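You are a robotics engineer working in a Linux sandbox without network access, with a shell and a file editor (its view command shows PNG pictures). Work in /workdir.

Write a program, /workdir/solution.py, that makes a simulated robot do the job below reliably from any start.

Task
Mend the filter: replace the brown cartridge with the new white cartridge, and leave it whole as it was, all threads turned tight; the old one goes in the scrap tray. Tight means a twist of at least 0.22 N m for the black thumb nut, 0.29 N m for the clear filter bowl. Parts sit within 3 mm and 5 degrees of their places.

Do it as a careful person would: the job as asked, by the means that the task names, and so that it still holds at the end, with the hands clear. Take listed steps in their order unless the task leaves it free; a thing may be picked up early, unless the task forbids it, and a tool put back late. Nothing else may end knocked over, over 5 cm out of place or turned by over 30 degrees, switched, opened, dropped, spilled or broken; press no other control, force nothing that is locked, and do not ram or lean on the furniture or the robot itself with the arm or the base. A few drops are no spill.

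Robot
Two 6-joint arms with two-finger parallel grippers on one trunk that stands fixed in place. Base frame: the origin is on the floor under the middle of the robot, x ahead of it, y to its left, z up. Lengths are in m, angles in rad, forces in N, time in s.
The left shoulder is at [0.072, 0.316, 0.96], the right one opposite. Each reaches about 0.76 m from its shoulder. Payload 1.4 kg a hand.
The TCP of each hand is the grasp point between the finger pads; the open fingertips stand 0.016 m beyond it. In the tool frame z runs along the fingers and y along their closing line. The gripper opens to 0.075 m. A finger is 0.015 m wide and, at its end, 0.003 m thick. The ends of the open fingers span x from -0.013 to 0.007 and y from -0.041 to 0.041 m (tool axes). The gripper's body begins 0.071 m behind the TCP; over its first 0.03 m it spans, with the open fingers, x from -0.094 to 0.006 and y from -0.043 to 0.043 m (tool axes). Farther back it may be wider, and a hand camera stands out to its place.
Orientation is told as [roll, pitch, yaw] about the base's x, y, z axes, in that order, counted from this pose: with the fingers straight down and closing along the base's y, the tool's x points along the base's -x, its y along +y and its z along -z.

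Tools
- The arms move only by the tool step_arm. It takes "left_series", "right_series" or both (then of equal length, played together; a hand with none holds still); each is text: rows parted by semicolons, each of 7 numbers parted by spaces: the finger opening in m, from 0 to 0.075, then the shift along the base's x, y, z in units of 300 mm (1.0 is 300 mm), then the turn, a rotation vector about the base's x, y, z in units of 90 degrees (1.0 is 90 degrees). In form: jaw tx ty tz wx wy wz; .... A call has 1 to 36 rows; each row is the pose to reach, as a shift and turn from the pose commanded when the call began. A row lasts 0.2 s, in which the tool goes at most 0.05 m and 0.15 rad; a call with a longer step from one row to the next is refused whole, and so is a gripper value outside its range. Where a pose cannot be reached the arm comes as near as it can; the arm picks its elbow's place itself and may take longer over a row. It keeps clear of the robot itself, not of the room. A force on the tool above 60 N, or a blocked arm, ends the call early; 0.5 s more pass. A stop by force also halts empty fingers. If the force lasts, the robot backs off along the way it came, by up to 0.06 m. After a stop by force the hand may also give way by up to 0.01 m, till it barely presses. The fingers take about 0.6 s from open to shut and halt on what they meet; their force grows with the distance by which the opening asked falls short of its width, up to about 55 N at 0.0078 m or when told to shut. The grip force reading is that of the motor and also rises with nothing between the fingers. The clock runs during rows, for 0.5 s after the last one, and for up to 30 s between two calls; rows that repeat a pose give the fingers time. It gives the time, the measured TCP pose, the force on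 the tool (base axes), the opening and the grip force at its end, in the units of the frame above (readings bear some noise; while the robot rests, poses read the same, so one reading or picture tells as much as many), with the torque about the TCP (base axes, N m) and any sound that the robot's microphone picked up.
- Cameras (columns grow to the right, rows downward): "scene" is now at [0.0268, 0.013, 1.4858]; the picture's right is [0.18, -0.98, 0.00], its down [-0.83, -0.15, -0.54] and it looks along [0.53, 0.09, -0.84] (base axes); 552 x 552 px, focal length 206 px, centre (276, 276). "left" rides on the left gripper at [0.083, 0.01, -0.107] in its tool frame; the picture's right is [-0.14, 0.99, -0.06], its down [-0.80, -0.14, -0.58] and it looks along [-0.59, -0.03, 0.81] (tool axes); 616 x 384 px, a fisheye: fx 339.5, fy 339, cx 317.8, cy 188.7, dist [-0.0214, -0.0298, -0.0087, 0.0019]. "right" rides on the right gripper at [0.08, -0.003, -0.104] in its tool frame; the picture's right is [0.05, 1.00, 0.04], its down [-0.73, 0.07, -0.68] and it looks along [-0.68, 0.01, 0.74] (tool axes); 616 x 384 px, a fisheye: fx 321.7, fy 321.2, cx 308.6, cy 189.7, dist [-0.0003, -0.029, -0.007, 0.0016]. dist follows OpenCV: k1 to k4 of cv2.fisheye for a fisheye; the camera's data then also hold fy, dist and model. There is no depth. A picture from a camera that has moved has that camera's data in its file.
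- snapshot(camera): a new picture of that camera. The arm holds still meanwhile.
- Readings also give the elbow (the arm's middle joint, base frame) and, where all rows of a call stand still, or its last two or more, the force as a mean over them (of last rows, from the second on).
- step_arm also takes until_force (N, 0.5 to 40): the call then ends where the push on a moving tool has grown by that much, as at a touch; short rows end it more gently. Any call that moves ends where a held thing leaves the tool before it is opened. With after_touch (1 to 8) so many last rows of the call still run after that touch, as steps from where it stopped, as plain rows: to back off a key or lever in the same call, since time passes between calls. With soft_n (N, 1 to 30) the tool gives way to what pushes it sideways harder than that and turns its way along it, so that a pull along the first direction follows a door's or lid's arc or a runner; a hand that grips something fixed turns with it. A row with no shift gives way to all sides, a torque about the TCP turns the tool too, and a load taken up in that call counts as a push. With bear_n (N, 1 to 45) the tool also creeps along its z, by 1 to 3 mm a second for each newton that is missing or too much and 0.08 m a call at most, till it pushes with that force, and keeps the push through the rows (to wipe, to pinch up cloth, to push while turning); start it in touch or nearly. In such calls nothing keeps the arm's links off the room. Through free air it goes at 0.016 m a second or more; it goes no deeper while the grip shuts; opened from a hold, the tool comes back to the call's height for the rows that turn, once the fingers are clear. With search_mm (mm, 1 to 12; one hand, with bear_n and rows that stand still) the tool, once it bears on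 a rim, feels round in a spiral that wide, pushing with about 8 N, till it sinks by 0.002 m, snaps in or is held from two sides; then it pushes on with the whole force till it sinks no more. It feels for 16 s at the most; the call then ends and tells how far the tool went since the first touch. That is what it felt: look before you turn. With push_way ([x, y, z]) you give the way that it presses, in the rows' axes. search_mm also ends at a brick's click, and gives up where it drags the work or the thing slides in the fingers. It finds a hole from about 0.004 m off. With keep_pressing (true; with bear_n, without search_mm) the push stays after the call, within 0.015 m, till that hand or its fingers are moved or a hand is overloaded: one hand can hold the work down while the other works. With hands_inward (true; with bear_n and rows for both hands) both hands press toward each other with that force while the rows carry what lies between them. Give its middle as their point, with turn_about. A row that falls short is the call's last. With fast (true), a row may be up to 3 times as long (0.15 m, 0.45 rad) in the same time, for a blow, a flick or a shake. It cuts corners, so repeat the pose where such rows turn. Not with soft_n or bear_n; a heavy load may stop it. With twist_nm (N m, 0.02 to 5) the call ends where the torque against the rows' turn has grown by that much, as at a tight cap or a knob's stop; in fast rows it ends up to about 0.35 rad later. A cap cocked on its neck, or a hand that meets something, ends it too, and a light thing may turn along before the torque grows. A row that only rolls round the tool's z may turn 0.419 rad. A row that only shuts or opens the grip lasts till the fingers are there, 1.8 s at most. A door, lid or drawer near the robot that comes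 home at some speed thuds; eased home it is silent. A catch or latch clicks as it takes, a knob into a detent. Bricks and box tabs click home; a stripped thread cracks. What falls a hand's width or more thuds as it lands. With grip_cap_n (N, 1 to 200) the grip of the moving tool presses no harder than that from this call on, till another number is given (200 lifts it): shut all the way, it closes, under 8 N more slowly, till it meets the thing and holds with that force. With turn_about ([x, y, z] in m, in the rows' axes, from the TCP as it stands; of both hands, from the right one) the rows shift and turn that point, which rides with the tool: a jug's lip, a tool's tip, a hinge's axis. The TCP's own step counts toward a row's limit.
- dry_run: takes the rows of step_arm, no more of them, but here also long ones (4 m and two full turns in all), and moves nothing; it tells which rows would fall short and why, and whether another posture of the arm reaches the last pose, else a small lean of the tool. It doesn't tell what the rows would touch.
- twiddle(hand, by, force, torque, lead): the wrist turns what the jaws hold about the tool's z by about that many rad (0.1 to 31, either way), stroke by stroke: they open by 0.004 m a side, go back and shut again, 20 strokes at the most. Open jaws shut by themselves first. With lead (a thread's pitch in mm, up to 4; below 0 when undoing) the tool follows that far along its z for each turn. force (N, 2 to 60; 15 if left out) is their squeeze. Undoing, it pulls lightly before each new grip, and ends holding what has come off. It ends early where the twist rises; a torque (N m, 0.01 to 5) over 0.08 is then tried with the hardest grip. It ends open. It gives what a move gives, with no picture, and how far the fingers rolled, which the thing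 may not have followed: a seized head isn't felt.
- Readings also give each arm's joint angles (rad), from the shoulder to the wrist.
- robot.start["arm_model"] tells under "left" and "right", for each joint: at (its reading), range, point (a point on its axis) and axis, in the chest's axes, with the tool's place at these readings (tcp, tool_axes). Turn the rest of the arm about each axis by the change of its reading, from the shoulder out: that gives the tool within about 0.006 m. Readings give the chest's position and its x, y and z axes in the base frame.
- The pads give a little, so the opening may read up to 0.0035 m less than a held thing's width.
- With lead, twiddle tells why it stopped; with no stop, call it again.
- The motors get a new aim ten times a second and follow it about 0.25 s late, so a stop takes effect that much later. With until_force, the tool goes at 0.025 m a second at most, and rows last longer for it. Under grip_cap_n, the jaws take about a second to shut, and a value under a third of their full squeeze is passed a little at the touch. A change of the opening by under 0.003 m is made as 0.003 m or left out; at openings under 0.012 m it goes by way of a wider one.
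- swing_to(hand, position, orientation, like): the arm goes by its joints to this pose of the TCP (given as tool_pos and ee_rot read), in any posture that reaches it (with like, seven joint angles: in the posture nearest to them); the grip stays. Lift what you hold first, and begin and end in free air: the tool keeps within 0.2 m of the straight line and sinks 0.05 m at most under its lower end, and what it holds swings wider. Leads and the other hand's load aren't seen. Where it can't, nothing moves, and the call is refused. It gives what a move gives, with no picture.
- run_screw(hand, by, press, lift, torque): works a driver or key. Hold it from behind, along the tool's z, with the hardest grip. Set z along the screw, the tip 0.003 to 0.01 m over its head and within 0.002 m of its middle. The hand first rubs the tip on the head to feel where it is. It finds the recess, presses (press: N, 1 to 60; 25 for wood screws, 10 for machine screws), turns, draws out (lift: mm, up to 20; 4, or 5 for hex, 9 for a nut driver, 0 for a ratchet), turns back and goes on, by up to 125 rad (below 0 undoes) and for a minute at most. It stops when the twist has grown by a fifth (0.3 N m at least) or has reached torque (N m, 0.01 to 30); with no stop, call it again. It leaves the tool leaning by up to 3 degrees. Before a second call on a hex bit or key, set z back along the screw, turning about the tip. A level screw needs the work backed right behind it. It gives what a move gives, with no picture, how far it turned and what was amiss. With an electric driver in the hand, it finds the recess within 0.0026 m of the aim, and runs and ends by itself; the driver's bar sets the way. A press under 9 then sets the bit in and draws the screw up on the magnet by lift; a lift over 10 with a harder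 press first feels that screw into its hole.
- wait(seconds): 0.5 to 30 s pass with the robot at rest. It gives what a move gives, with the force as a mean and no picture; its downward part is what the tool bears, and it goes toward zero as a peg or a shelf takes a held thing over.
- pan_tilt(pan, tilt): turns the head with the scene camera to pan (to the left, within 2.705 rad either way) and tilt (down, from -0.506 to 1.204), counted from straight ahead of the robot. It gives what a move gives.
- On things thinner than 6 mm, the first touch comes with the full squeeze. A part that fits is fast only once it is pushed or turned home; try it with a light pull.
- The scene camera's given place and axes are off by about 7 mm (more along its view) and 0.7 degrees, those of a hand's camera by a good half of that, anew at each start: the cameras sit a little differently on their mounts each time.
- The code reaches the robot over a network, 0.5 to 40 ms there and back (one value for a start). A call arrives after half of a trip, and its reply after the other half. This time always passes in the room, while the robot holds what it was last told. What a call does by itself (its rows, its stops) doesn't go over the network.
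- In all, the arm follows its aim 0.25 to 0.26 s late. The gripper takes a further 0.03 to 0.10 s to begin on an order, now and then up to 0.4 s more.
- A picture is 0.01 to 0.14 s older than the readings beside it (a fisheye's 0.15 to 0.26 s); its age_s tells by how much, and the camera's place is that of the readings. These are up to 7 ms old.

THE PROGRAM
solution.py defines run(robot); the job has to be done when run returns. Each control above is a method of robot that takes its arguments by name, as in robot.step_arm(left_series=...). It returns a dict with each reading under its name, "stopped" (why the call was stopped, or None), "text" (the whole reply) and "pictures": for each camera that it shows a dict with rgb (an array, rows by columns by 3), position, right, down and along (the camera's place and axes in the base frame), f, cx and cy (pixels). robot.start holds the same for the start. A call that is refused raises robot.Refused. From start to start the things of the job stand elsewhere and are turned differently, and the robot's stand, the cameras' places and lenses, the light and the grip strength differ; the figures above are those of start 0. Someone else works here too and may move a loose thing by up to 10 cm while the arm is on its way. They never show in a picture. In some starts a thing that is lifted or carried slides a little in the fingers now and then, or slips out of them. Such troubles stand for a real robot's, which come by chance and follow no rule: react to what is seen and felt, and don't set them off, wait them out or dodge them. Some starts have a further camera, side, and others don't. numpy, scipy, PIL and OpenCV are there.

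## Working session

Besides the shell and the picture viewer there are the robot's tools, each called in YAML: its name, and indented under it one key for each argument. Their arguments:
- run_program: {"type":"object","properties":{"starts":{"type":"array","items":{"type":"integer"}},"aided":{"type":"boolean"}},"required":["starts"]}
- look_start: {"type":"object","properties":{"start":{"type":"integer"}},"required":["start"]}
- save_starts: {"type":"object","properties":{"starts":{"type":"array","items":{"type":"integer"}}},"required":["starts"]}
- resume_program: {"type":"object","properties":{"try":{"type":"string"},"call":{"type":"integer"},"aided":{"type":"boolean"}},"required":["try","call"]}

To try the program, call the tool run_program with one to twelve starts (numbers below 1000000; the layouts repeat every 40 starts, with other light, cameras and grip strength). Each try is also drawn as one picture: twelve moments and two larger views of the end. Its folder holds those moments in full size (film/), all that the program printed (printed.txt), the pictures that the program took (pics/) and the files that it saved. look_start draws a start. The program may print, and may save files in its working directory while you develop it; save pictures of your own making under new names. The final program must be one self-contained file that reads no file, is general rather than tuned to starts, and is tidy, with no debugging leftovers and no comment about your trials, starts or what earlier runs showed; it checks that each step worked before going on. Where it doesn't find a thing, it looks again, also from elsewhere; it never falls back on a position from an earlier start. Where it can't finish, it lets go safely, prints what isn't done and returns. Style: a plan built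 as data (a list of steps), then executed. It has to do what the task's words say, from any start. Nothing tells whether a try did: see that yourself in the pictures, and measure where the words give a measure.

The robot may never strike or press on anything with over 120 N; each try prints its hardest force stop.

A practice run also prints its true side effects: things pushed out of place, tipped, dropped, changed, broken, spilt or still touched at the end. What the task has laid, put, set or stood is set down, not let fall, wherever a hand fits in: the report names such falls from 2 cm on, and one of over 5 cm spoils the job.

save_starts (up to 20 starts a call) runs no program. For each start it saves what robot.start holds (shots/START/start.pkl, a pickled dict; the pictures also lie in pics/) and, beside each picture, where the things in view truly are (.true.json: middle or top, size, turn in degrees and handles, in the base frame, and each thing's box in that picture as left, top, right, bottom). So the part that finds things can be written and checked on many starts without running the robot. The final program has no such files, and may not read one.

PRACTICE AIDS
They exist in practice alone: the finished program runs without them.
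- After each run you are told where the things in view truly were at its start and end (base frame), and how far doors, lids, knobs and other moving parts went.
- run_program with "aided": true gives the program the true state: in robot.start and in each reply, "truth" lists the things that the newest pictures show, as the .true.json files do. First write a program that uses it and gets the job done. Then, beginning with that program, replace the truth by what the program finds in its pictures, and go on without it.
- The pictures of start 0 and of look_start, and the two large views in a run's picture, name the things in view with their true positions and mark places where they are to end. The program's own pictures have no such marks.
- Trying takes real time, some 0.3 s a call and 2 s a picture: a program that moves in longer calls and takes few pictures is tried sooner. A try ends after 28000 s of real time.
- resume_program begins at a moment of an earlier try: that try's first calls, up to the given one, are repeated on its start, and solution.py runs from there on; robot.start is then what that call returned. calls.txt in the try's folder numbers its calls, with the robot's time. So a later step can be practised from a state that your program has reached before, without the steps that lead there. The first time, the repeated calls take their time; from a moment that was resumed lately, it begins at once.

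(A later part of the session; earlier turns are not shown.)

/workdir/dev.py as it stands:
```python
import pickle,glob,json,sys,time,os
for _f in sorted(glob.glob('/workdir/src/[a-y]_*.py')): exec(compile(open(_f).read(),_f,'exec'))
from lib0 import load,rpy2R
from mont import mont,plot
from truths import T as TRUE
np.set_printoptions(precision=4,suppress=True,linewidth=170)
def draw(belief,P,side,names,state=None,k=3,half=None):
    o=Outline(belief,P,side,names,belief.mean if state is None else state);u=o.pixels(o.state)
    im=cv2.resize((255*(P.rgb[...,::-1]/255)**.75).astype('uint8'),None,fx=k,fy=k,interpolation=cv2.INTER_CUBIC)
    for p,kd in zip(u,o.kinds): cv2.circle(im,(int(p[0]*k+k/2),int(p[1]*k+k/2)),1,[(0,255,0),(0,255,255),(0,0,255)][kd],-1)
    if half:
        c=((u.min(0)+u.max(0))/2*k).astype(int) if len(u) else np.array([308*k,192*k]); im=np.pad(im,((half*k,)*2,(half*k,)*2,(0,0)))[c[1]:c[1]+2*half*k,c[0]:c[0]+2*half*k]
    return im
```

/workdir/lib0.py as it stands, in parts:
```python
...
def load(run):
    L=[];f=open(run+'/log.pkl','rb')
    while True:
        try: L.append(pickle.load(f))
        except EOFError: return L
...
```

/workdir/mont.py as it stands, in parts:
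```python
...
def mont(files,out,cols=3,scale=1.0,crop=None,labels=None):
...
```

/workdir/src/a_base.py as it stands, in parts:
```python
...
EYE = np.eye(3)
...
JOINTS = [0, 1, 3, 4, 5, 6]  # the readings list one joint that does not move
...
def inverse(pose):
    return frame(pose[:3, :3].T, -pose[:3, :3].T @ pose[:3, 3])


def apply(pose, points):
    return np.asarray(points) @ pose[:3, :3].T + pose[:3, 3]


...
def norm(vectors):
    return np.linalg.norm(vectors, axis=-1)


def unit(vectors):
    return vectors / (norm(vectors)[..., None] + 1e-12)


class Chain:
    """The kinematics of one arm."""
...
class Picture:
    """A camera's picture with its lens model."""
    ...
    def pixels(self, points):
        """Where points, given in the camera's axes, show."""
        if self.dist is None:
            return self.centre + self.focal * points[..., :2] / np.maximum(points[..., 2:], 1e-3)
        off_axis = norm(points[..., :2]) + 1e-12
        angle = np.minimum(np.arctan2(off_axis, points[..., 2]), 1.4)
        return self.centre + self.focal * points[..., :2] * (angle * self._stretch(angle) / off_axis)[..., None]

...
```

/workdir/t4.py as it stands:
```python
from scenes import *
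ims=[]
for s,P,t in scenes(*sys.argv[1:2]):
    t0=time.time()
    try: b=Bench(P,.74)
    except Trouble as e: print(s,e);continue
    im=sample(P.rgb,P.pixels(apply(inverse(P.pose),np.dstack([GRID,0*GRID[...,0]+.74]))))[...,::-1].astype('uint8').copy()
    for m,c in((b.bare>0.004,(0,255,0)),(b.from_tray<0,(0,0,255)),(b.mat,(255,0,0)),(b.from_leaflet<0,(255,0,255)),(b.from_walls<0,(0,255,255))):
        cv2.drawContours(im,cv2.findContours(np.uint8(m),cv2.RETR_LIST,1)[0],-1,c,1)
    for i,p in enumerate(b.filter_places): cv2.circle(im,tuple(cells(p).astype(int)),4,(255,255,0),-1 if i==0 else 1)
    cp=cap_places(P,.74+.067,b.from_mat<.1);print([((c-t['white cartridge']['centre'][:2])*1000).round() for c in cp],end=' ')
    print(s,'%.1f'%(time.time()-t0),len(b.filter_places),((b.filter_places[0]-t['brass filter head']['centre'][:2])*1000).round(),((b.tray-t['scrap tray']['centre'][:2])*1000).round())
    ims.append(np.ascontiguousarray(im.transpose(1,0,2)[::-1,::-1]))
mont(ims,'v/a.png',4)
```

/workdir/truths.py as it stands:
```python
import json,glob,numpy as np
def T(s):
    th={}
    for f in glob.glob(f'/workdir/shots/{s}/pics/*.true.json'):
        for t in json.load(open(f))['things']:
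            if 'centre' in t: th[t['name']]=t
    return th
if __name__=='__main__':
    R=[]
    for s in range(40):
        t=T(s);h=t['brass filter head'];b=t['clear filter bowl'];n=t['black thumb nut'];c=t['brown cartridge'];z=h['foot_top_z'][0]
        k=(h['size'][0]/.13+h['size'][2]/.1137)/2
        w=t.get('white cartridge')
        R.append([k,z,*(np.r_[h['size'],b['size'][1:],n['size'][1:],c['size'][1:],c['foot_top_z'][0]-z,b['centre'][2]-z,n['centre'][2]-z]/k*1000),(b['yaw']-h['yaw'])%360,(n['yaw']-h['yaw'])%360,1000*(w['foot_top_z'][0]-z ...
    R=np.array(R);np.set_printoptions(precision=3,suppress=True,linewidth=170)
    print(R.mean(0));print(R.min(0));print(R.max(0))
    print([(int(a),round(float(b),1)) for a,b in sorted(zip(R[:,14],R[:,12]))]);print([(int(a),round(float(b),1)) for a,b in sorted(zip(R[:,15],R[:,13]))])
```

run_program:
  starts: [2,3,4,6,8,9,10,11,12,14,15,16]
  aided: true

```text
start 2: the program ran to its end; ended at 6 s after 4 calls; force stops 0; side effects: none; picture: runs/021_start2/film.png
truly, at the start (base frame, m): brass filter head middle [0.439, 0.271, 0.793], turned -68.0 degrees; white cartridge middle [0.406, -0.378, 0.775], turned 13.0 degrees; black thumb nut middle [0.439, 0.271, 0.846], turned 111.0 degrees; clear filter bowl middle [0.439, 0.271, 0.82], turned -140.0 degrees; brown cartridge middle [0.439, 0.271, 0.809], turned -68.0 degrees; scrap tray top [0.43, 0.042, 0.741], turned -95.0 degrees; scrap tray middle [0.43, 0.042, 0.75], turned -95.0 degrees; filter leaflet middle [0.687, 0.194, 0.867], turned -90.0 degrees
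truly, at the end (base frame, m): brass filter head middle [0.439, 0.271, 0.793], turned -68.0 degrees; white cartridge middle [0.406, -0.378, 0.775], turned 13.0 degrees; black thumb nut middle [0.439, 0.271, 0.846], turned 111.0 degrees; clear filter bowl middle [0.439, 0.271, 0.82], turned -140.0 degrees; brown cartridge middle [0.439, 0.271, 0.809], turned -68.0 degrees; scrap tray top [0.43, 0.042, 0.741], turned -95.0 degrees

start 3: the program ran to its end; ended at 6 s after 4 calls; force stops 0; side effects: none; picture: runs/021_start3/film.png
truly, at the start (base frame, m): brass filter head middle [0.442, 0.244, 0.797], turned -109.0 degrees; white cartridge middle [0.444, -0.353, 0.778], turned -122.0 degrees; black thumb nut middle [0.442, 0.244, 0.849], turned -109.0 degrees; clear filter bowl middle [0.442, 0.244, 0.822], turned -109.0 degrees; brown cartridge middle [0.442, 0.244, 0.813], turned -109.0 degrees; scrap tray top [0.513, -0.007, 0.744], turned -38.0 degrees; scrap tray middle [0.513, -0.007, 0.753], turned -38.0 degrees
truly, at the end (base frame, m): brass filter head middle [0.442, 0.244, 0.797], turned -109.0 degrees; white cartridge middle [0.444, -0.353, 0.778], turned -122.0 degrees; black thumb nut middle [0.442, 0.244, 0.849], turned -109.0 degrees; clear filter bowl middle [0.442, 0.244, 0.822], turned -109.0 degrees; brown cartridge middle [0.442, 0.244, 0.813], turned -109.0 degrees; scrap tray top [0.513, -0.007, 0.744], turned -38.0 degrees

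start 4: the program ran to its end; ended at 6 s after 4 calls; force stops 0; side effects: none; picture: runs/021_start4/film.png
truly, at the start (base frame, m): brass filter head middle [0.536, 0.267, 0.791], turned -118.0 degrees; white cartridge middle [0.57, -0.282, 0.773], turned 60.0 degrees; black thumb nut middle [0.536, 0.267, 0.843], turned -160.0 degrees; clear filter bowl middle [0.536, 0.267, 0.817], turned 46.0 degrees; brown cartridge middle [0.536, 0.267, 0.807], turned -118.0 degrees; scrap tray top [0.516, 0.068, 0.74], turned -73.0 degrees; scrap tray middle [0.516, 0.068, 0.749], turned -73.0 degrees; filter parts tray middle [0.577, -0.208, 0.743], turned -71.0 degrees
truly, at the end (base frame, m): brass filter head middle [0.536, 0.267, 0.791], turned -118.0 degrees; white cartridge middle [0.57, -0.282, 0.773], turned 60.0 degrees; black thumb nut middle [0.536, 0.267, 0.843], turned -160.0 degrees; clear filter bowl middle [0.536, 0.267, 0.817], turned 46.0 degrees; brown cartridge middle [0.536, 0.267, 0.807], turned -118.0 degrees; scrap tray top [0.516, 0.068, 0.74], turned -73.0 degrees

start 6: the program ran to its end; ended at 6 s after 4 calls; force stops 0; side effects: none; picture: runs/021_start6/film.png
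truly, at the start (base frame, m): brass filter head middle [0.489, 0.25, 0.787], turned -116.0 degrees; white cartridge middle [0.557, -0.319, 0.768], turned 86.0 degrees; black thumb nut middle [0.489, 0.25, 0.841], turned -116.0 degrees; clear filter bowl middle [0.489, 0.25, 0.813], turned -116.0 degrees; brown cartridge middle [0.489, 0.25, 0.804], turned -116.0 degrees; scrap tray top [0.561, 0.066, 0.734], turned -99.0 degrees; scrap tray middle [0.561, 0.066, 0.743], turned -99.0 degrees; filter parts tray middle [0.615, -0.205, 0.737], turned -77.0 degrees
truly, at the end (base frame, m): brass filter head middle [0.489, 0.25, 0.787], turned -116.0 degrees; white cartridge middle [0.557, -0.319, 0.768], turned 86.0 degrees; black thumb nut middle [0.489, 0.25, 0.841], turned -116.0 degrees; clear filter bowl middle [0.489, 0.25, 0.813], turned -116.0 degrees; brown cartridge middle [0.489, 0.25, 0.804], turned -116.0 degrees; scrap tray top [0.561, 0.066, 0.734], turned -99.0 degrees

start 8: the program ran to its end; ended at 6 s after 4 calls; force stops 0; side effects: none; picture: runs/021_start8/film.png
truly, at the start (base frame, m): brass filter head middle [0.419, 0.324, 0.797], turned -134.0 degrees; white cartridge middle [0.483, -0.195, 0.778], turned -128.0 degrees; black thumb nut middle [0.419, 0.324, 0.851], turned -13.0 degrees; clear filter bowl middle [0.419, 0.324, 0.824], turned -11.0 degrees; brown cartridge middle [0.419, 0.324, 0.814], turned -134.0 degrees; scrap tray top [0.459, 0.086, 0.744], turned -78.0 degrees; scrap tray middle [0.459, 0.086, 0.752], turned -78.0 degrees; hall door middle [-0.149, 0.676, 1.005], turned to 0.0 degrees (shut 0.0, open 100.0); filter parts tray middle [0.567, -0.149, 0.747], turned -85.0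 degrees
truly, at the end (base frame, m): brass filter head middle [0.419, 0.324, 0.797], turned -134.0 degrees; white cartridge middle [0.483, -0.195, 0.778], turned -128.0 degrees; black thumb nut middle [0.419, 0.324, 0.851], turned -13.0 degrees; clear filter bowl middle [0.419, 0.324, 0.824], turned -11.0 degrees; brown cartridge middle [0.419, 0.324, 0.814], turned -134.0 degrees; scrap tray top [0.459, 0.086, 0.744], turned -78.0 degrees
truly, parts that move: hall door turns from 0 (shut) to 100 (open) degrees: 0 at the start, 0 to 0 on the way, 0 at the end

start 9: the program ran to its end; ended at 6 s after 4 calls; force stops 0; side effects: none; picture: runs/021_start9/film.png
truly, at the start (base frame, m): brass filter head middle [0.519, 0.259, 0.791], turned -62.0 degrees; white cartridge middle [0.401, -0.342, 0.772], turned 128.0 degrees; black thumb nut middle [0.519, 0.259, 0.845], turned -62.0 degrees; clear filter bowl middle [0.519, 0.259, 0.818], turned 34.0 degrees; brown cartridge middle [0.519, 0.259, 0.808], turned -62.0 degrees; scrap tray top [0.423, 0.044, 0.737], turned -121.0 degrees; scrap tray middle [0.423, 0.044, 0.746], turned -121.0 degrees; filter parts tray middle [0.504, -0.24, 0.74], turned -81.0 degrees
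truly, at the end (base frame, m): brass filter head middle [0.519, 0.259, 0.791], turned -62.0 degrees; white cartridge middle [0.401, -0.342, 0.772], turned 128.0 degrees; black thumb nut middle [0.519, 0.259, 0.845], turned -62.0 degrees; clear filter bowl middle [0.519, 0.259, 0.818], turned 34.0 degrees; brown cartridge middle [0.519, 0.259, 0.808], turned -62.0 degrees; scrap tray top [0.423, 0.044, 0.737], turned -121.0 degrees; grey spacer middle [0.746, -0.314, 1.44], turned -95.0 degrees

start 10: the program ran to its end; ended at 6 s after 4 calls; force stops 0; side effects: none; picture: runs/021_start10/film.png
truly, at the start (base frame, m): brass filter head middle [0.432, 0.209, 0.8], turned -61.0 degrees; white cartridge middle [0.561, -0.319, 0.782], turned 19.0 degrees; black thumb nut middle [0.432, 0.209, 0.852], turned -36.0 degrees; clear filter bowl middle [0.432, 0.209, 0.825], turned 57.0 degrees; brown cartridge middle [0.432, 0.209, 0.816], turned -61.0 degrees; scrap tray top [0.457, 0.006, 0.75], turned -118.0 degrees; scrap tray middle [0.457, 0.006, 0.759], turned -118.0 degrees; filter parts tray middle [0.58, -0.28, 0.752], turned -96.0 degrees
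truly, at the end (base frame, m): brass filter head middle [0.432, 0.209, 0.8], turned -61.0 degrees; white cartridge middle [0.561, -0.319, 0.782], turned 19.0 degrees; black thumb nut middle [0.432, 0.209, 0.852], turned -36.0 degrees; clear filter bowl middle [0.432, 0.209, 0.825], turned 57.0 degrees; brown cartridge middle [0.432, 0.209, 0.816], turned -61.0 degrees; scrap tray top [0.457, 0.006, 0.75], turned -118.0 degrees

start 11: the program ran to its end; ended at 6 s after 4 calls; force stops 0; side effects: none; picture: runs/021_start11/film.png
truly, at the start (base frame, m): brass filter head middle [0.355, 0.267, 0.792], turned -144.0 degrees; white cartridge middle [0.392, -0.268, 0.774], turned -1.0 degrees; black thumb nut middle [0.355, 0.267, 0.845], turned 179.0 degrees; clear filter bowl middle [0.355, 0.267, 0.817], turned -144.0 degrees; brown cartridge middle [0.355, 0.267, 0.808], turned -144.0 degrees; scrap tray top [0.386, 0.037, 0.741], turned -99.0 degrees; scrap tray middle [0.386, 0.037, 0.75], turned -99.0 degrees; filter parts tray middle [0.495, -0.245, 0.744], turned -114.0 degrees; filter leaflet middle [0.664, 0.153, 0.875], turned -96.0 degrees
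truly, at the end (base frame, m): brass filter head middle [0.355, 0.267, 0.792], turned -144.0 degrees; white cartridge middle [0.392, -0.268, 0.774], turned -1.0 degrees; black thumb nut middle [0.355, 0.267, 0.845], turned 179.0 degrees; clear filter bowl middle [0.355, 0.267, 0.817], turned -144.0 degrees; brown cartridge middle [0.355, 0.267, 0.808], turned -144.0 degrees; scrap tray top [0.386, 0.037, 0.741], turned -99.0 degrees; grey spacer middle [0.666, -0.363, 1.446], turned -100.0 degrees; short yellow arm middle [0.641, -0.499, 1.462], turned -100.0 degrees

start 12: the program ran to its end; ended at 6 s after 4 calls; force stops 0; side effects: none; picture: runs/021_start12/film.png
truly, at the start (base frame, m): brass filter head middle [0.486, 0.33, 0.803], turned -111.0 degrees; white cartridge middle [0.551, -0.162, 0.784], turned -98.0 degrees; black thumb nut middle [0.486, 0.33, 0.854], turned -8.0 degrees; clear filter bowl middle [0.486, 0.33, 0.827], turned -111.0 degrees; brown cartridge middle [0.486, 0.33, 0.819], turned -111.0 degrees; scrap tray top [0.493, 0.13, 0.752], turned -96.0 degrees; scrap tray middle [0.493, 0.13, 0.76], turned -96.0 degrees
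truly, at the end (base frame, m): brass filter head middle [0.486, 0.33, 0.803], turned -111.0 degrees; white cartridge middle [0.551, -0.162, 0.784], turned -98.0 degrees; black thumb nut middle [0.486, 0.33, 0.854], turned -8.0 degrees; clear filter bowl middle [0.486, 0.33, 0.827], turned -111.0 degrees; brown cartridge middle [0.486, 0.33, 0.819], turned -111.0 degrees; scrap tray top [0.493, 0.13, 0.752], turned -96.0 degrees

start 14: the program ran to its end; ended at 6 s after 4 calls; force stops 0; side effects: none; picture: runs/021_start14/film.png
truly, at the start (base frame, m): brass filter head middle [0.515, 0.188, 0.79], turned -96.0 degrees; white cartridge middle [0.531, -0.343, 0.772], turned -25.0 degrees; black thumb nut middle [0.515, 0.188, 0.841], turned -96.0 degrees; clear filter bowl middle [0.515, 0.188, 0.817], turned 171.0 degrees; brown cartridge middle [0.515, 0.188, 0.806], turned -96.0 degrees; scrap tray top [0.524, 0.008, 0.739], turned -92.0 degrees; hall door middle [-0.113, 0.63, 1.0], turned to 0.0 degrees (shut 0.0, open 100.0); scrap tray middle [0.524, 0.008, 0.748], turned -92.0 degrees
truly, at the end (base frame, m): brass filter head middle [0.515, 0.188, 0.79], turned -96.0 degrees; white cartridge middle [0.531, -0.343, 0.772], turned -25.0 degrees; black thumb nut middle [0.515, 0.188, 0.841], turned -96.0 degrees; clear filter bowl middle [0.515, 0.188, 0.817], turned 171.0 degrees; brown cartridge middle [0.515, 0.188, 0.806], turned -96.0 degrees; scrap tray top [0.524, 0.008, 0.739], turned -92.0 degrees
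truly, parts that move: hall door turns from 0 (shut) to 100 (open) degrees: 0 at the start, 0 to 0 on the way, 0 at the end

start 15: the program ran to its end; ended at 6 s after 4 calls; force stops 0; side effects: none; picture: runs/021_start15/film.png
truly, at the start (base frame, m): brass filter head middle [0.423, 0.315, 0.798], turned -74.0 degrees; white cartridge middle [0.613, -0.159, 0.779], turned -149.0 degrees; black thumb nut middle [0.423, 0.315, 0.85], turned -29.0 degrees; clear filter bowl middle [0.423, 0.315, 0.822], turned -74.0 degrees; brown cartridge middle [0.423, 0.315, 0.814], turned -74.0 degrees; scrap tray top [0.566, 0.138, 0.746], turned 25.0 degrees; scrap tray middle [0.566, 0.138, 0.754], turned 25.0 degrees
truly, at the end (base frame, m): brass filter head middle [0.423, 0.315, 0.798], turned -74.0 degrees; white cartridge middle [0.613, -0.159, 0.779], turned -149.0 degrees; black thumb nut middle [0.423, 0.315, 0.85], turned -29.0 degrees; clear filter bowl middle [0.423, 0.315, 0.822], turned -74.0 degrees; brown cartridge middle [0.423, 0.315, 0.814], turned -74.0 degrees; scrap tray top [0.566, 0.138, 0.746], turned 25.0 degrees

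start 16: the program ran to its end; ended at 6 s after 4 calls; force stops 0; side effects: none; picture: runs/021_start16/film.png
truly, at the start (base frame, m): brass filter head middle [0.439, 0.227, 0.8], turned -78.0 degrees; white cartridge middle [0.499, -0.213, 0.78], turned 161.0 degrees; black thumb nut middle [0.439, 0.227, 0.854], turned 1.0 degrees; clear filter bowl middle [0.439, 0.227, 0.827], turned 61.0 degrees; brown cartridge middle [0.439, 0.227, 0.816], turned -78.0 degrees; scrap tray top [0.497, 0.072, 0.745], turned -73.0 degrees; scrap tray middle [0.497, 0.072, 0.754], turned -73.0 degrees; filter leaflet middle [0.654, 0.265, 0.873], turned -76.0 degrees; filter parts tray middle [0.579, -0.174, 0.748], turned -87.0 degrees
truly, at the end (base frame, m): brass filter head middle [0.439, 0.227, 0.8], turned -78.0 degrees; white cartridge middle [0.499, -0.213, 0.78], turned 161.0 degrees; black thumb nut middle [0.439, 0.227, 0.854], turned 1.0 degrees; clear filter bowl middle [0.439, 0.227, 0.827], turned 61.0 degrees; brown cartridge middle [0.439, 0.227, 0.816], turned -78.0 degrees; scrap tray top [0.497, 0.072, 0.745], turned -73.0 degrees; grey spacer middle [0.677, 0.414, 1.449], turned -77.0 degrees; long green arm middle [0.645, 0.551, 1.47], turned 103.0 degrees
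```

run_program:
  starts: [17,18,22,23,24,25,26,30,38,39]
  aided: true

```text
start 17: the program ran to its end; ended at 6 s after 4 calls; force stops 0; side effects: none; picture: runs/022_start17/film.png
truly, at the start (base frame, m): brass filter head middle [0.451, 0.34, 0.801], turned -93.0 degrees; white cartridge middle [0.549, -0.186, 0.782], turned 165.0 degrees; black thumb nut middle [0.451, 0.34, 0.856], turned -125.0 degrees; clear filter bowl middle [0.451, 0.34, 0.828], turned 66.0 degrees; brown cartridge middle [0.451, 0.34, 0.818], turned -93.0 degrees; scrap tray top [0.414, 0.138, 0.747], turned -88.0 degrees; scrap tray middle [0.414, 0.138, 0.755], turned -88.0 degrees; filter parts tray middle [0.593, -0.091, 0.75], turned -86.0 degrees
truly, at the end (base frame, m): brass filter head middle [0.451, 0.34, 0.801], turned -93.0 degrees; white cartridge middle [0.549, -0.186, 0.782], turned 165.0 degrees; black thumb nut middle [0.451, 0.34, 0.856], turned -125.0 degrees; clear filter bowl middle [0.451, 0.34, 0.828], turned 66.0 degrees; brown cartridge middle [0.451, 0.34, 0.818], turned -93.0 degrees; scrap tray top [0.414, 0.138, 0.747], turned -88.0 degrees

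start 18: the program ran to its end; ended at 6 s after 4 calls; force stops 0; side effects: none; picture: runs/022_start18/film.png
truly, at the start (base frame, m): brass filter head middle [0.483, 0.246, 0.804], turned -109.0 degrees; white cartridge middle [0.435, -0.378, 0.784], turned 135.0 degrees; black thumb nut middle [0.483, 0.246, 0.86], turned -138.0 degrees; clear filter bowl middle [0.483, 0.246, 0.83], turned -109.0 degrees; brown cartridge middle [0.483, 0.246, 0.821], turned -109.0 degrees; scrap tray top [0.453, -0.022, 0.75], turned 64.0 degrees; scrap tray middle [0.453, -0.022, 0.758], turned 64.0 degrees; hall door middle [0.01, 0.73, 1.011], turned to 0.0 degrees (shut 0.0, open 100.0); filter parts tray middle [0.555, -0.297, 0.753], turned -98.0 degrees
truly, at the end (base frame, m): brass filter head middle [0.483, 0.246, 0.804], turned -109.0 degrees; white cartridge middle [0.435, -0.378, 0.784], turned 135.0 degrees; black thumb nut middle [0.483, 0.246, 0.86], turned -138.0 degrees; clear filter bowl middle [0.483, 0.246, 0.83], turned -109.0 degrees; brown cartridge middle [0.483, 0.246, 0.821], turned -109.0 degrees; scrap tray top [0.453, -0.022, 0.75], turned 64.0 degrees; grey spacer middle [0.723, -0.39, 1.457], turned -103.0 degrees
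truly, parts that move: hall door turns from 0 (shut) to 100 (open) degrees: 0 at the start, 0 to 0 on the way, 0 at the end

start 22: the program ran to its end; ended at 6 s after 4 calls; force stops 0; side effects: none; picture: runs/022_start22/film.png
truly, at the start (base frame, m): brass filter head middle [0.519, 0.135, 0.796], turned -120.0 degrees; white cartridge middle [0.5, -0.348, 0.777], turned -173.0 degrees; black thumb nut middle [0.519, 0.135, 0.848], turned 11.0 degrees; clear filter bowl middle [0.519, 0.135, 0.821], turned -120.0 degrees; brown cartridge middle [0.519, 0.135, 0.812], turned -120.0 degrees; scrap tray top [0.5, -0.027, 0.744], turned -165.0 degrees; scrap tray middle [0.5, -0.027, 0.753], turned -165.0 degrees; filter parts tray middle [0.615, -0.295, 0.746], turned -95.0 degrees
truly, at the end (base frame, m): brass filter head middle [0.519, 0.135, 0.796], turned -120.0 degrees; white cartridge middle [0.5, -0.348, 0.777], turned -173.0 degrees; black thumb nut middle [0.519, 0.135, 0.848], turned 11.0 degrees; clear filter bowl middle [0.519, 0.135, 0.821], turned -120.0 degrees; brown cartridge middle [0.519, 0.135, 0.812], turned -120.0 degrees; scrap tray top [0.5, -0.027, 0.744], turned -165.0 degrees

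start 23: the program ran to its end; ended at 6 s after 4 calls; force stops 0; side effects: none; picture: runs/022_start23/film.png
truly, at the start (base frame, m): brass filter head middle [0.396, 0.27, 0.803], turned -88.0 degrees; white cartridge middle [0.357, -0.354, 0.784], turned -68.0 degrees; black thumb nut middle [0.396, 0.27, 0.857], turned -125.0 degrees; clear filter bowl middle [0.396, 0.27, 0.829], turned -43.0 degrees; brown cartridge middle [0.396, 0.27, 0.82], turned -88.0 degrees; scrap tray top [0.366, -0.041, 0.751], turned 64.0 degrees; scrap tray middle [0.366, -0.041, 0.76], turned 64.0 degrees; filter parts tray middle [0.459, -0.312, 0.753], turned -80.0 degrees; filter leaflet middle [0.663, 0.11, 0.871], turned -124.0 degrees
truly, at the end (base frame, m): brass filter head middle [0.396, 0.27, 0.803], turned -88.0 degrees; white cartridge middle [0.357, -0.354, 0.784], turned -68.0 degrees; black thumb nut middle [0.396, 0.27, 0.857], turned -125.0 degrees; clear filter bowl middle [0.396, 0.27, 0.829], turned -43.0 degrees; brown cartridge middle [0.396, 0.27, 0.82], turned -88.0 degrees; scrap tray top [0.366, -0.041, 0.751], turned 64.0 degrees; short yellow arm middle [0.589, -0.54, 1.473], turned -104.0 degrees; right sock tree tray middle [0.692, -0.511, 1.442], turned -104.0 degrees

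start 24: the program ran to its end; ended at 6 s after 4 calls; force stops 0; side effects: none; picture: runs/022_start24/film.png
truly, at the start (base frame, m): brass filter head middle [0.513, 0.299, 0.795], turned -58.0 degrees; white cartridge middle [0.424, -0.233, 0.775], turned -38.0 degrees; black thumb nut middle [0.513, 0.299, 0.85], turned 144.0 degrees; clear filter bowl middle [0.513, 0.299, 0.821], turned -58.0 degrees; brown cartridge middle [0.513, 0.299, 0.812], turned -58.0 degrees; scrap tray top [0.453, 0.083, 0.741], turned 175.0 degrees; scrap tray middle [0.453, 0.083, 0.749], turned 175.0 degrees; hall door middle [-0.063, 0.795, 1.003], turned to 0.0 degrees (shut 0.0, open 100.0); filter parts tray middle [0.534, -0.181, 0.744], turned -103.0 degrees
truly, at the end (base frame, m): brass filter head middle [0.513, 0.299, 0.795], turned -58.0 degrees; white cartridge middle [0.424, -0.233, 0.775], turned -38.0 degrees; black thumb nut middle [0.513, 0.299, 0.85], turned 144.0 degrees; clear filter bowl middle [0.513, 0.299, 0.821], turned -58.0 degrees; brown cartridge middle [0.513, 0.299, 0.812], turned -58.0 degrees; scrap tray top [0.453, 0.083, 0.741], turned 175.0 degrees
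truly, parts that move: hall door turns from 0 (shut) to 100 (open) degrees: 0 at the start, 0 to 0 on the way, 0 at the end

start 25: the program ran to its end; ended at 6 s after 4 calls; force stops 0; side effects: none; picture: runs/022_start25/film.png
truly, at the start (base frame, m): brass filter head middle [0.358, 0.136, 0.805], turned -34.0 degrees; white cartridge middle [0.325, -0.351, 0.785], turned -74.0 degrees; black thumb nut middle [0.358, 0.136, 0.858], turned -34.0 degrees; clear filter bowl middle [0.358, 0.136, 0.831], turned 48.0 degrees; brown cartridge middle [0.358, 0.136, 0.821], turned -34.0 degrees; scrap tray top [0.349, -0.063, 0.751], turned -102.0 degrees; scrap tray middle [0.349, -0.063, 0.759], turned -102.0 degrees; filter parts tray middle [0.4, -0.322, 0.754], turned -100.0 degrees; filter leaflet middle [0.602, 0.101, 0.879], turned -101.0 degrees
truly, at the end (base frame, m): brass filter head middle [0.358, 0.136, 0.805], turned -34.0 degrees; white cartridge middle [0.325, -0.351, 0.785], turned -74.0 degrees; black thumb nut middle [0.358, 0.136, 0.858], turned -34.0 degrees; clear filter bowl middle [0.358, 0.136, 0.831], turned 48.0 degrees; brown cartridge middle [0.358, 0.136, 0.821], turned -34.0 degrees; scrap tray top [0.349, -0.063, 0.751], turned -102.0 degrees; short yellow arm middle [0.569, -0.556, 1.469], turned -102.0 degrees; right sock tree tray middle [0.662, -0.527, 1.44], turned -102.0 degrees

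start 26: the program ran to its end; ended at 6 s after 4 calls; force stops 0; side effects: none; picture: runs/022_start26/film.png
truly, at the start (base frame, m): brass filter head middle [0.534, 0.286, 0.807], turned -117.0 degrees; white cartridge middle [0.444, -0.166, 0.788], turned -147.0 degrees; black thumb nut middle [0.534, 0.286, 0.861], turned -117.0 degrees; clear filter bowl middle [0.534, 0.286, 0.833], turned -117.0 degrees; brown cartridge middle [0.534, 0.286, 0.824], turned -117.0 degrees; scrap tray top [0.41, 0.131, 0.753], turned -89.0 degrees; filter parts tray middle [0.582, -0.142, 0.756], turned -113.0 degrees; scrap tray middle [0.41, 0.131, 0.761], turned -89.0 degrees
truly, at the end (base frame, m): brass filter head middle [0.534, 0.286, 0.807], turned -117.0 degrees; white cartridge middle [0.444, -0.166, 0.788], turned -147.0 degrees; black thumb nut middle [0.534, 0.286, 0.861], turned -117.0 degrees; clear filter bowl middle [0.534, 0.286, 0.833], turned -117.0 degrees; brown cartridge middle [0.534, 0.286, 0.824], turned -117.0 degrees; scrap tray top [0.41, 0.131, 0.753], turned -89.0 degrees

start 30: the program ran to its end; ended at 6 s after 4 calls; force stops 0; side effects: none; picture: runs/022_start30/film.png
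truly, at the start (base frame, m): brass filter head middle [0.375, 0.241, 0.8], turned -125.0 degrees; white cartridge middle [0.365, -0.233, 0.78], turned 49.0 degrees; black thumb nut middle [0.375, 0.241, 0.856], turned -134.0 degrees; clear filter bowl middle [0.375, 0.241, 0.826], turned -125.0 degrees; brown cartridge middle [0.375, 0.241, 0.817], turned -125.0 degrees; scrap tray top [0.375, 0.032, 0.746], turned 170.0 degrees; scrap tray middle [0.375, 0.032, 0.754], turned 170.0 degrees; filter parts tray middle [0.462, -0.224, 0.748], turned -100.0 degrees; filter leaflet middle [0.675, 0.18, 0.865], turned -92.0 degrees
truly, at the end (base frame, m): brass filter head middle [0.375, 0.241, 0.8], turned -125.0 degrees; white cartridge middle [0.365, -0.233, 0.78], turned 49.0 degrees; black thumb nut middle [0.375, 0.241, 0.856], turned -134.0 degrees; clear filter bowl middle [0.375, 0.241, 0.826], turned -125.0 degrees; brown cartridge middle [0.375, 0.241, 0.817], turned -125.0 degrees; scrap tray top [0.375, 0.032, 0.746], turned 170.0 degrees; short yellow arm middle [0.646, -0.485, 1.469], turned -98.0 degrees

start 38: the program ran to its end; ended at 7 s after 4 calls; force stops 0; side effects: none; picture: runs/022_start38/film.png
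truly, at the start (base frame, m): brass filter head middle [0.455, 0.452, 0.806], turned -47.0 degrees; white cartridge middle [0.574, -0.164, 0.786], turned -3.0 degrees; black thumb nut middle [0.455, 0.452, 0.861], turned 178.0 degrees; clear filter bowl middle [0.455, 0.452, 0.833], turned -47.0 degrees; brown cartridge middle [0.455, 0.452, 0.823], turned -47.0 degrees; scrap tray top [0.454, 0.204, 0.752], turned -76.0 degrees; filter parts tray middle [0.587, -0.105, 0.754], turned -76.0 degrees; hall door middle [-0.229, 0.723, 1.013], turned to 0.0 degrees (shut 0.0, open 100.0)
truly, at the end (base frame, m): brass filter head middle [0.455, 0.452, 0.806], turned -47.0 degrees; white cartridge middle [0.574, -0.164, 0.786], turned -3.0 degrees; black thumb nut middle [0.455, 0.452, 0.861], turned 178.0 degrees; clear filter bowl middle [0.455, 0.452, 0.833], turned -47.0 degrees; brown cartridge middle [0.455, 0.452, 0.823], turned -47.0 degrees; scrap tray top [0.454, 0.204, 0.752], turned -76.0 degrees
truly, parts that move: hall door turns from 0 (shut) to 100 (open) degrees: 0 at the start, 0 to 0 on the way, 0 at the end

start 39: the program ran to its end; ended at 6 s after 4 calls; force stops 0; side effects: none; picture: runs/022_start39/film.png
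truly, at the start (base frame, m): brass filter head middle [0.474, 0.297, 0.798], turned -37.0 degrees; white cartridge middle [0.599, -0.196, 0.779], turned -111.0 degrees; black thumb nut middle [0.474, 0.297, 0.851], turned -34.0 degrees; clear filter bowl middle [0.474, 0.297, 0.824], turned 88.0 degrees; brown cartridge middle [0.474, 0.297, 0.814], turned -37.0 degrees; scrap tray top [0.432, 0.101, 0.746], turned -60.0 degrees; scrap tray middle [0.432, 0.101, 0.754], turned -60.0 degrees
truly, at the end (base frame, m): brass filter head middle [0.474, 0.297, 0.798], turned -37.0 degrees; white cartridge middle [0.599, -0.196, 0.779], turned -111.0 degrees; black thumb nut middle [0.474, 0.297, 0.851], turned -34.0 degrees; clear filter bowl middle [0.474, 0.297, 0.824], turned 88.0 degrees; brown cartridge middle [0.474, 0.297, 0.814], turned -37.0 degrees; scrap tray top [0.432, 0.101, 0.746], turned -60.0 degrees
```

```bash
cd /workdir && cat > src/g_room.py <<'E'
# --------------------------------------------------------------------------
# Keeping clear of things
# --------------------------------------------------------------------------

# Spheres (x, y, z, radius) that fill a finger, the rest of a hand, and the parts.
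FINGER_SPHERES = np.array([[0.0, 0.002, 0.01, 0.007], [-0.003, 0.004, -0.01, 0.009], [-0.02, 0.004, -0.012, 0.009],
                           *([x, 0.008, -0.032, 0.012] for x in (-0.005, -0.037)),
                           *([x, 0.012, -0.057, 0.015] for x in (-0.008, -0.035, -0.062, -0.09))])
HAND_SPHERES = np.array([*([x, y, -0.08, 0.019] for x in (-0.01, -0.044, -0.078) for y in (-0.027, 0.0, 0.027)),
                         *([-0.044, 0.0, z, 0.033] for z in (-0.115, -0.145, -0.175)),
                         [0.02, 0.0, -0.124, 0.014], [0.055, 0.0, -0.124, 0.014], [0.09, 0.0, -0.115, 0.022]])
CARTRIDGE_SPHERES = [[0, 0, 0.013, 0.023], [0, 0, 0.045, 0.023]]
PART_SPHERES = {
    "head": [[0, 0, 0.016, 0.038], [0, 0, 0.08, 0.008], [0, 0, 0.106, 0.008]],
    "ports": [[side * x, 0, 0.0165, radius] for side in (1, -1) for x, radius in ((0.041, 0.018), (0.057, 0.014))],
    "old": CARTRIDGE_SPHERES,
    "new": CARTRIDGE_SPHERES,
    "nut": [[0, 0, 0.009, 0.015]],
    "bowl": [[0, 0, z, 0.032] for z in (0.015, 0.045, 0.073)],
}


def placed_spheres(pose, spheres):
    spheres = np.asarray(spheres, float)
    return np.c_[apply(pose, spheres[:, :3]), spheres[:, 3]]


def arm_spheres(chain, joints, gap):
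    tool, points, axes = chain.links(joints)
    fingers = [(FINGER_SPHERES + [0, gap / 2, 0, 0]) * [1, side, 1, 1] for side in (1, -1)]
    wrist = apply(tool, [-0.044, 0, -0.166])
    elbow = points[2] + 0.06 * np.cross(unit(points[3] - points[2]), axes[2])
    links = [(wrist + 0.055 * axes[4], wrist + 0.085 * axes[4], 2, 0.039),
             (points[3], elbow, 6, 0.04), (points[2], points[1], 6, 0.05)]
    return np.vstack([placed_spheres(tool, np.vstack(fingers + [HAND_SPHERES]))]
                     + [np.linspace([*a, radius], [*b, radius], count) for a, b, count, radius in links])


def gap_between(spheres, others):
    return (norm(spheres[:, None, :3] - others[:, :3]) - spheres[:, 3:] - others[:, 3]).min()


def cover(picture, spheres):
    """Mark in a picture what these spheres hide."""
    seen = apply(inverse(picture.pose), spheres[:, :3])
    for point, radius in zip(seen, spheres[:, 3] + 0.015):
        if point[2] > radius:
            around = point + radius * np.vstack([EYE, -EYE, unit(np.mgrid[-1:2:2, -1:2:2, -1:2:2].reshape(3, -1).T)])
            cv2.fillConvexPoly(picture.covered, cv2.convexHull(picture.pixels(around).astype(np.int32)), 1)


E
cat > scenes.py <<'E'
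from dev import *
def scenes(pat='runs/02[012]_*',which=-1,only=None):
    for r in sorted(glob.glob(pat),key=lambda r:int(r.split('start')[1])):
        s=int(r.split('start')[1])
        if only and s not in only: continue
        LL=load(r);st=LL[0][2]
        f=[x for x in sorted(glob.glob(r+'/pics/*scene.png')) if not x.endswith('000_scene.png')];L=[x for n,k,x in LL if n=='snapshot' and 'scene' in x['pictures']]
        if not L: continue
        t=TRUE(s%40)
        if s%40==37: t['white cartridge']=dict(centre=[0.106,-0.473,0.769])
        if s%40==38: t['scrap tray']=dict(centre=[0.454,0.204,0.76])
        P=Picture(dict(L[which]['pictures']['scene'],rgb=cv2.imread(f[which])[...,::-1]))
        last=[x for n,k,x in LL if 'left_joint angles' in x][-1]
        for sd in('left','right'): cover(P,arm_spheres(Chain(st,sd),np.array(last[sd+'_joint angles'])[JOINTS],.075))
        yield s,P,t
E
python - <<'E'
from dev import *
ims=[]
for s in (0,3,9):
    st=pickle.load(open(f'shots/{s}/start.pkl','rb'));P=Picture(st['pictures']['scene'])
    im=P.rgb[...,::-1].astype('uint8').copy()
    for sd in('left','right'):
        S=arm_spheres(Chain(st,sd),np.array(st[sd+'_joint angles'])[JOINTS],.075);S[:,3]-=.015;cover(P,S)
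    cv2.drawContours(im,cv2.findContours(P.covered,cv2.RETR_LIST,1)[0],-1,(0,255,0),1);ims.append(im)
mont(ims,'v/b.png',3)
E
sed -i "s/mont(ims,'v\/a.png',4)/mont(ims,'v\/a.png',5,.85,labels=labs)/; s/^ims=\[\]/ims=[];labs=[]/; s/    ims.append(/    labs.append(s);ims.append(/" t4.py; python t4.py | cut -c1-140
```

```text
[array([-1., -8.]), array([175.,  16.]), array([115., 208.])] 0 0.2 3 [-8. -7.] [-3. -5.]
[array([14.,  5.]), array([162., -39.]), array([206., 149.])] 1 0.2 2 [ 7. -2.] [16.  5.]
[array([-6., 14.]), array([-54.,  62.]), array([170., 210.])] 2 0.1 3 [-15.   5.] [-6. 11.]
[array([4., 1.]), array([192., 137.]), array([176., -59.])] 3 0.1 2 [-2.  4.] [6. 5.]
[array([-6., 14.]), array([-110.,   -2.]), array([90., 42.])] 4 0.1 2 [-16.  -7.] [-2.  3.]
[array([  3., -21.]), array([-45.,  19.]), array([  31., -133.])] 5 0.1 3 [  1. -11.] [  7. -14.]
[array([-25.,  11.]), array([ 75., 255.]), array([-85.,  39.])] 6 0.1 3 [-13. -14.] [-12.  -4.]
[array([-1.,  4.]), array([ 67., 188.]), array([135., -88.])] 7 0.1 3 [ 3. -1.] [ 7. -2.]
[array([-11.,  -1.]), array([-43., -37.]), array([141., -33.])] 8 0.1 2 [-7. -8.] [-8. -4.]
[array([-21.,  10.]), array([175.,  42.]), array([135., 254.])] 9 0.1 3 [-31.  -7.] [-20.   1.]
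[array([-17.,   7.]), array([ 55., -37.]), array([ 75., 147.])] 10 0.1 3 [-20.   3.] [-12.   6.]
[array([-8.,  8.]), array([116., -88.]), array([200., 100.])] 11 0.1 2 [-11.  -3.] [-4.  5.]
[array([5., 6.]), array([157., 142.]), array([149., -46.])] 12 0.1 3 [6. 2.] [13.  7.]
[array([-12.,   6.]), array([-68.,  42.]), array([112., -30.])] 13 0.1 3 [-17.  -3.] [-14.   3.]
[array([-3., -1.]), array([-63.,  35.]), array([141.,  27.])] 14 0.1 3 [-7.  0.] [1. 2.]
[array([-5.,  3.]), array([ 79., 211.]), array([155.,  43.])] 15 0.1 3 [-11.  -7.] [-5.  1.]
[array([-7.,  1.]), array([-55., -27.]), array([145., -43.])] 16 0.1 3 [-11.   1.] [-7.  3.]
[array([7., 6.]), array([-65.,  18.]), array([127.,  10.])] 17 0.1 3 [ 9. 16.] [11. 14.]
[array([5., 2.]), array([173.,   6.]), array([197., 190.])] 18 0.1 3 [-3. 10.] [6. 7.]
[array([15., -9.]), array([-61.,  11.]), array([107., -61.])] 19 0.1 3 [12. -6.] [16. -5.]
[array([-5.,  5.]), array([131.,  -7.]), array([115., 201.])] 21 0.1 3 [-17.   1.] [-5.  7.]
[array([ 8., 16.]), array([184., 176.]), array([172., -12.])] 22 0.1 3 [ 1. 13.] [ 8. 12.]
[array([-5.,  2.]), array([151., 178.]), array([179.,  -6.])] 23 0.1 3 [-4.  2.] [1. 3.]
[array([4., 1.]), array([-40.,  45.]), array([148., -51.])] 24 0.1 3 [-1. -7.] [ 6. -1.]
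[array([ -5., -25.]), array([-57.,  23.]), array([135., -89.])] 25 0.1 3 [ -6. -12.] [ -2. -15.]
[array([12., -6.]), array([ 172., -110.]), array([260.,  90.])] 26 0.1 3 [10.  2.] [13.  3.]
[array([-9., -8.]), array([139., -84.]), array([-89.,  20.])] 27 0.1 3 [-16.  -9.] [-9. -4.]
[array([-1.,  0.]), array([143., 176.]), array([-65.,  36.])] 28 0.1 3 [ -8. -12.] [ 3. -4.]
[array([-5.,  9.]), array([-41.,  57.]), array([143., -71.])] 30 0.1 3 [-3.  7.] [-1. 10.]
[array([-8.,  8.]), array([120.,  -8.]), array([ 60., 196.])] 31 0.1 3 [-12.  23.] [-8. 10.]
[array([-11.,  -2.]), array([ 73., 198.]), array([ 93., -70.])] 36 0.1 3 [-15.   0.] [-7.  1.]
[array([138., -91.]), array([ 58., -19.]), array([278.,  53.])] 37 0.1 3 [ 5. -9.] [11. -5.]
[array([-6.,  0.]), array([-78., -16.]), array([ 34., 184.])] 38 0.1 2 [-7. -4.] [-1. -0.]
[array([25.,  0.]), array([ 25., -52.]), array([ 85., 216.])] 39 0.1 3 [10. -1.] [21.  1.]
```

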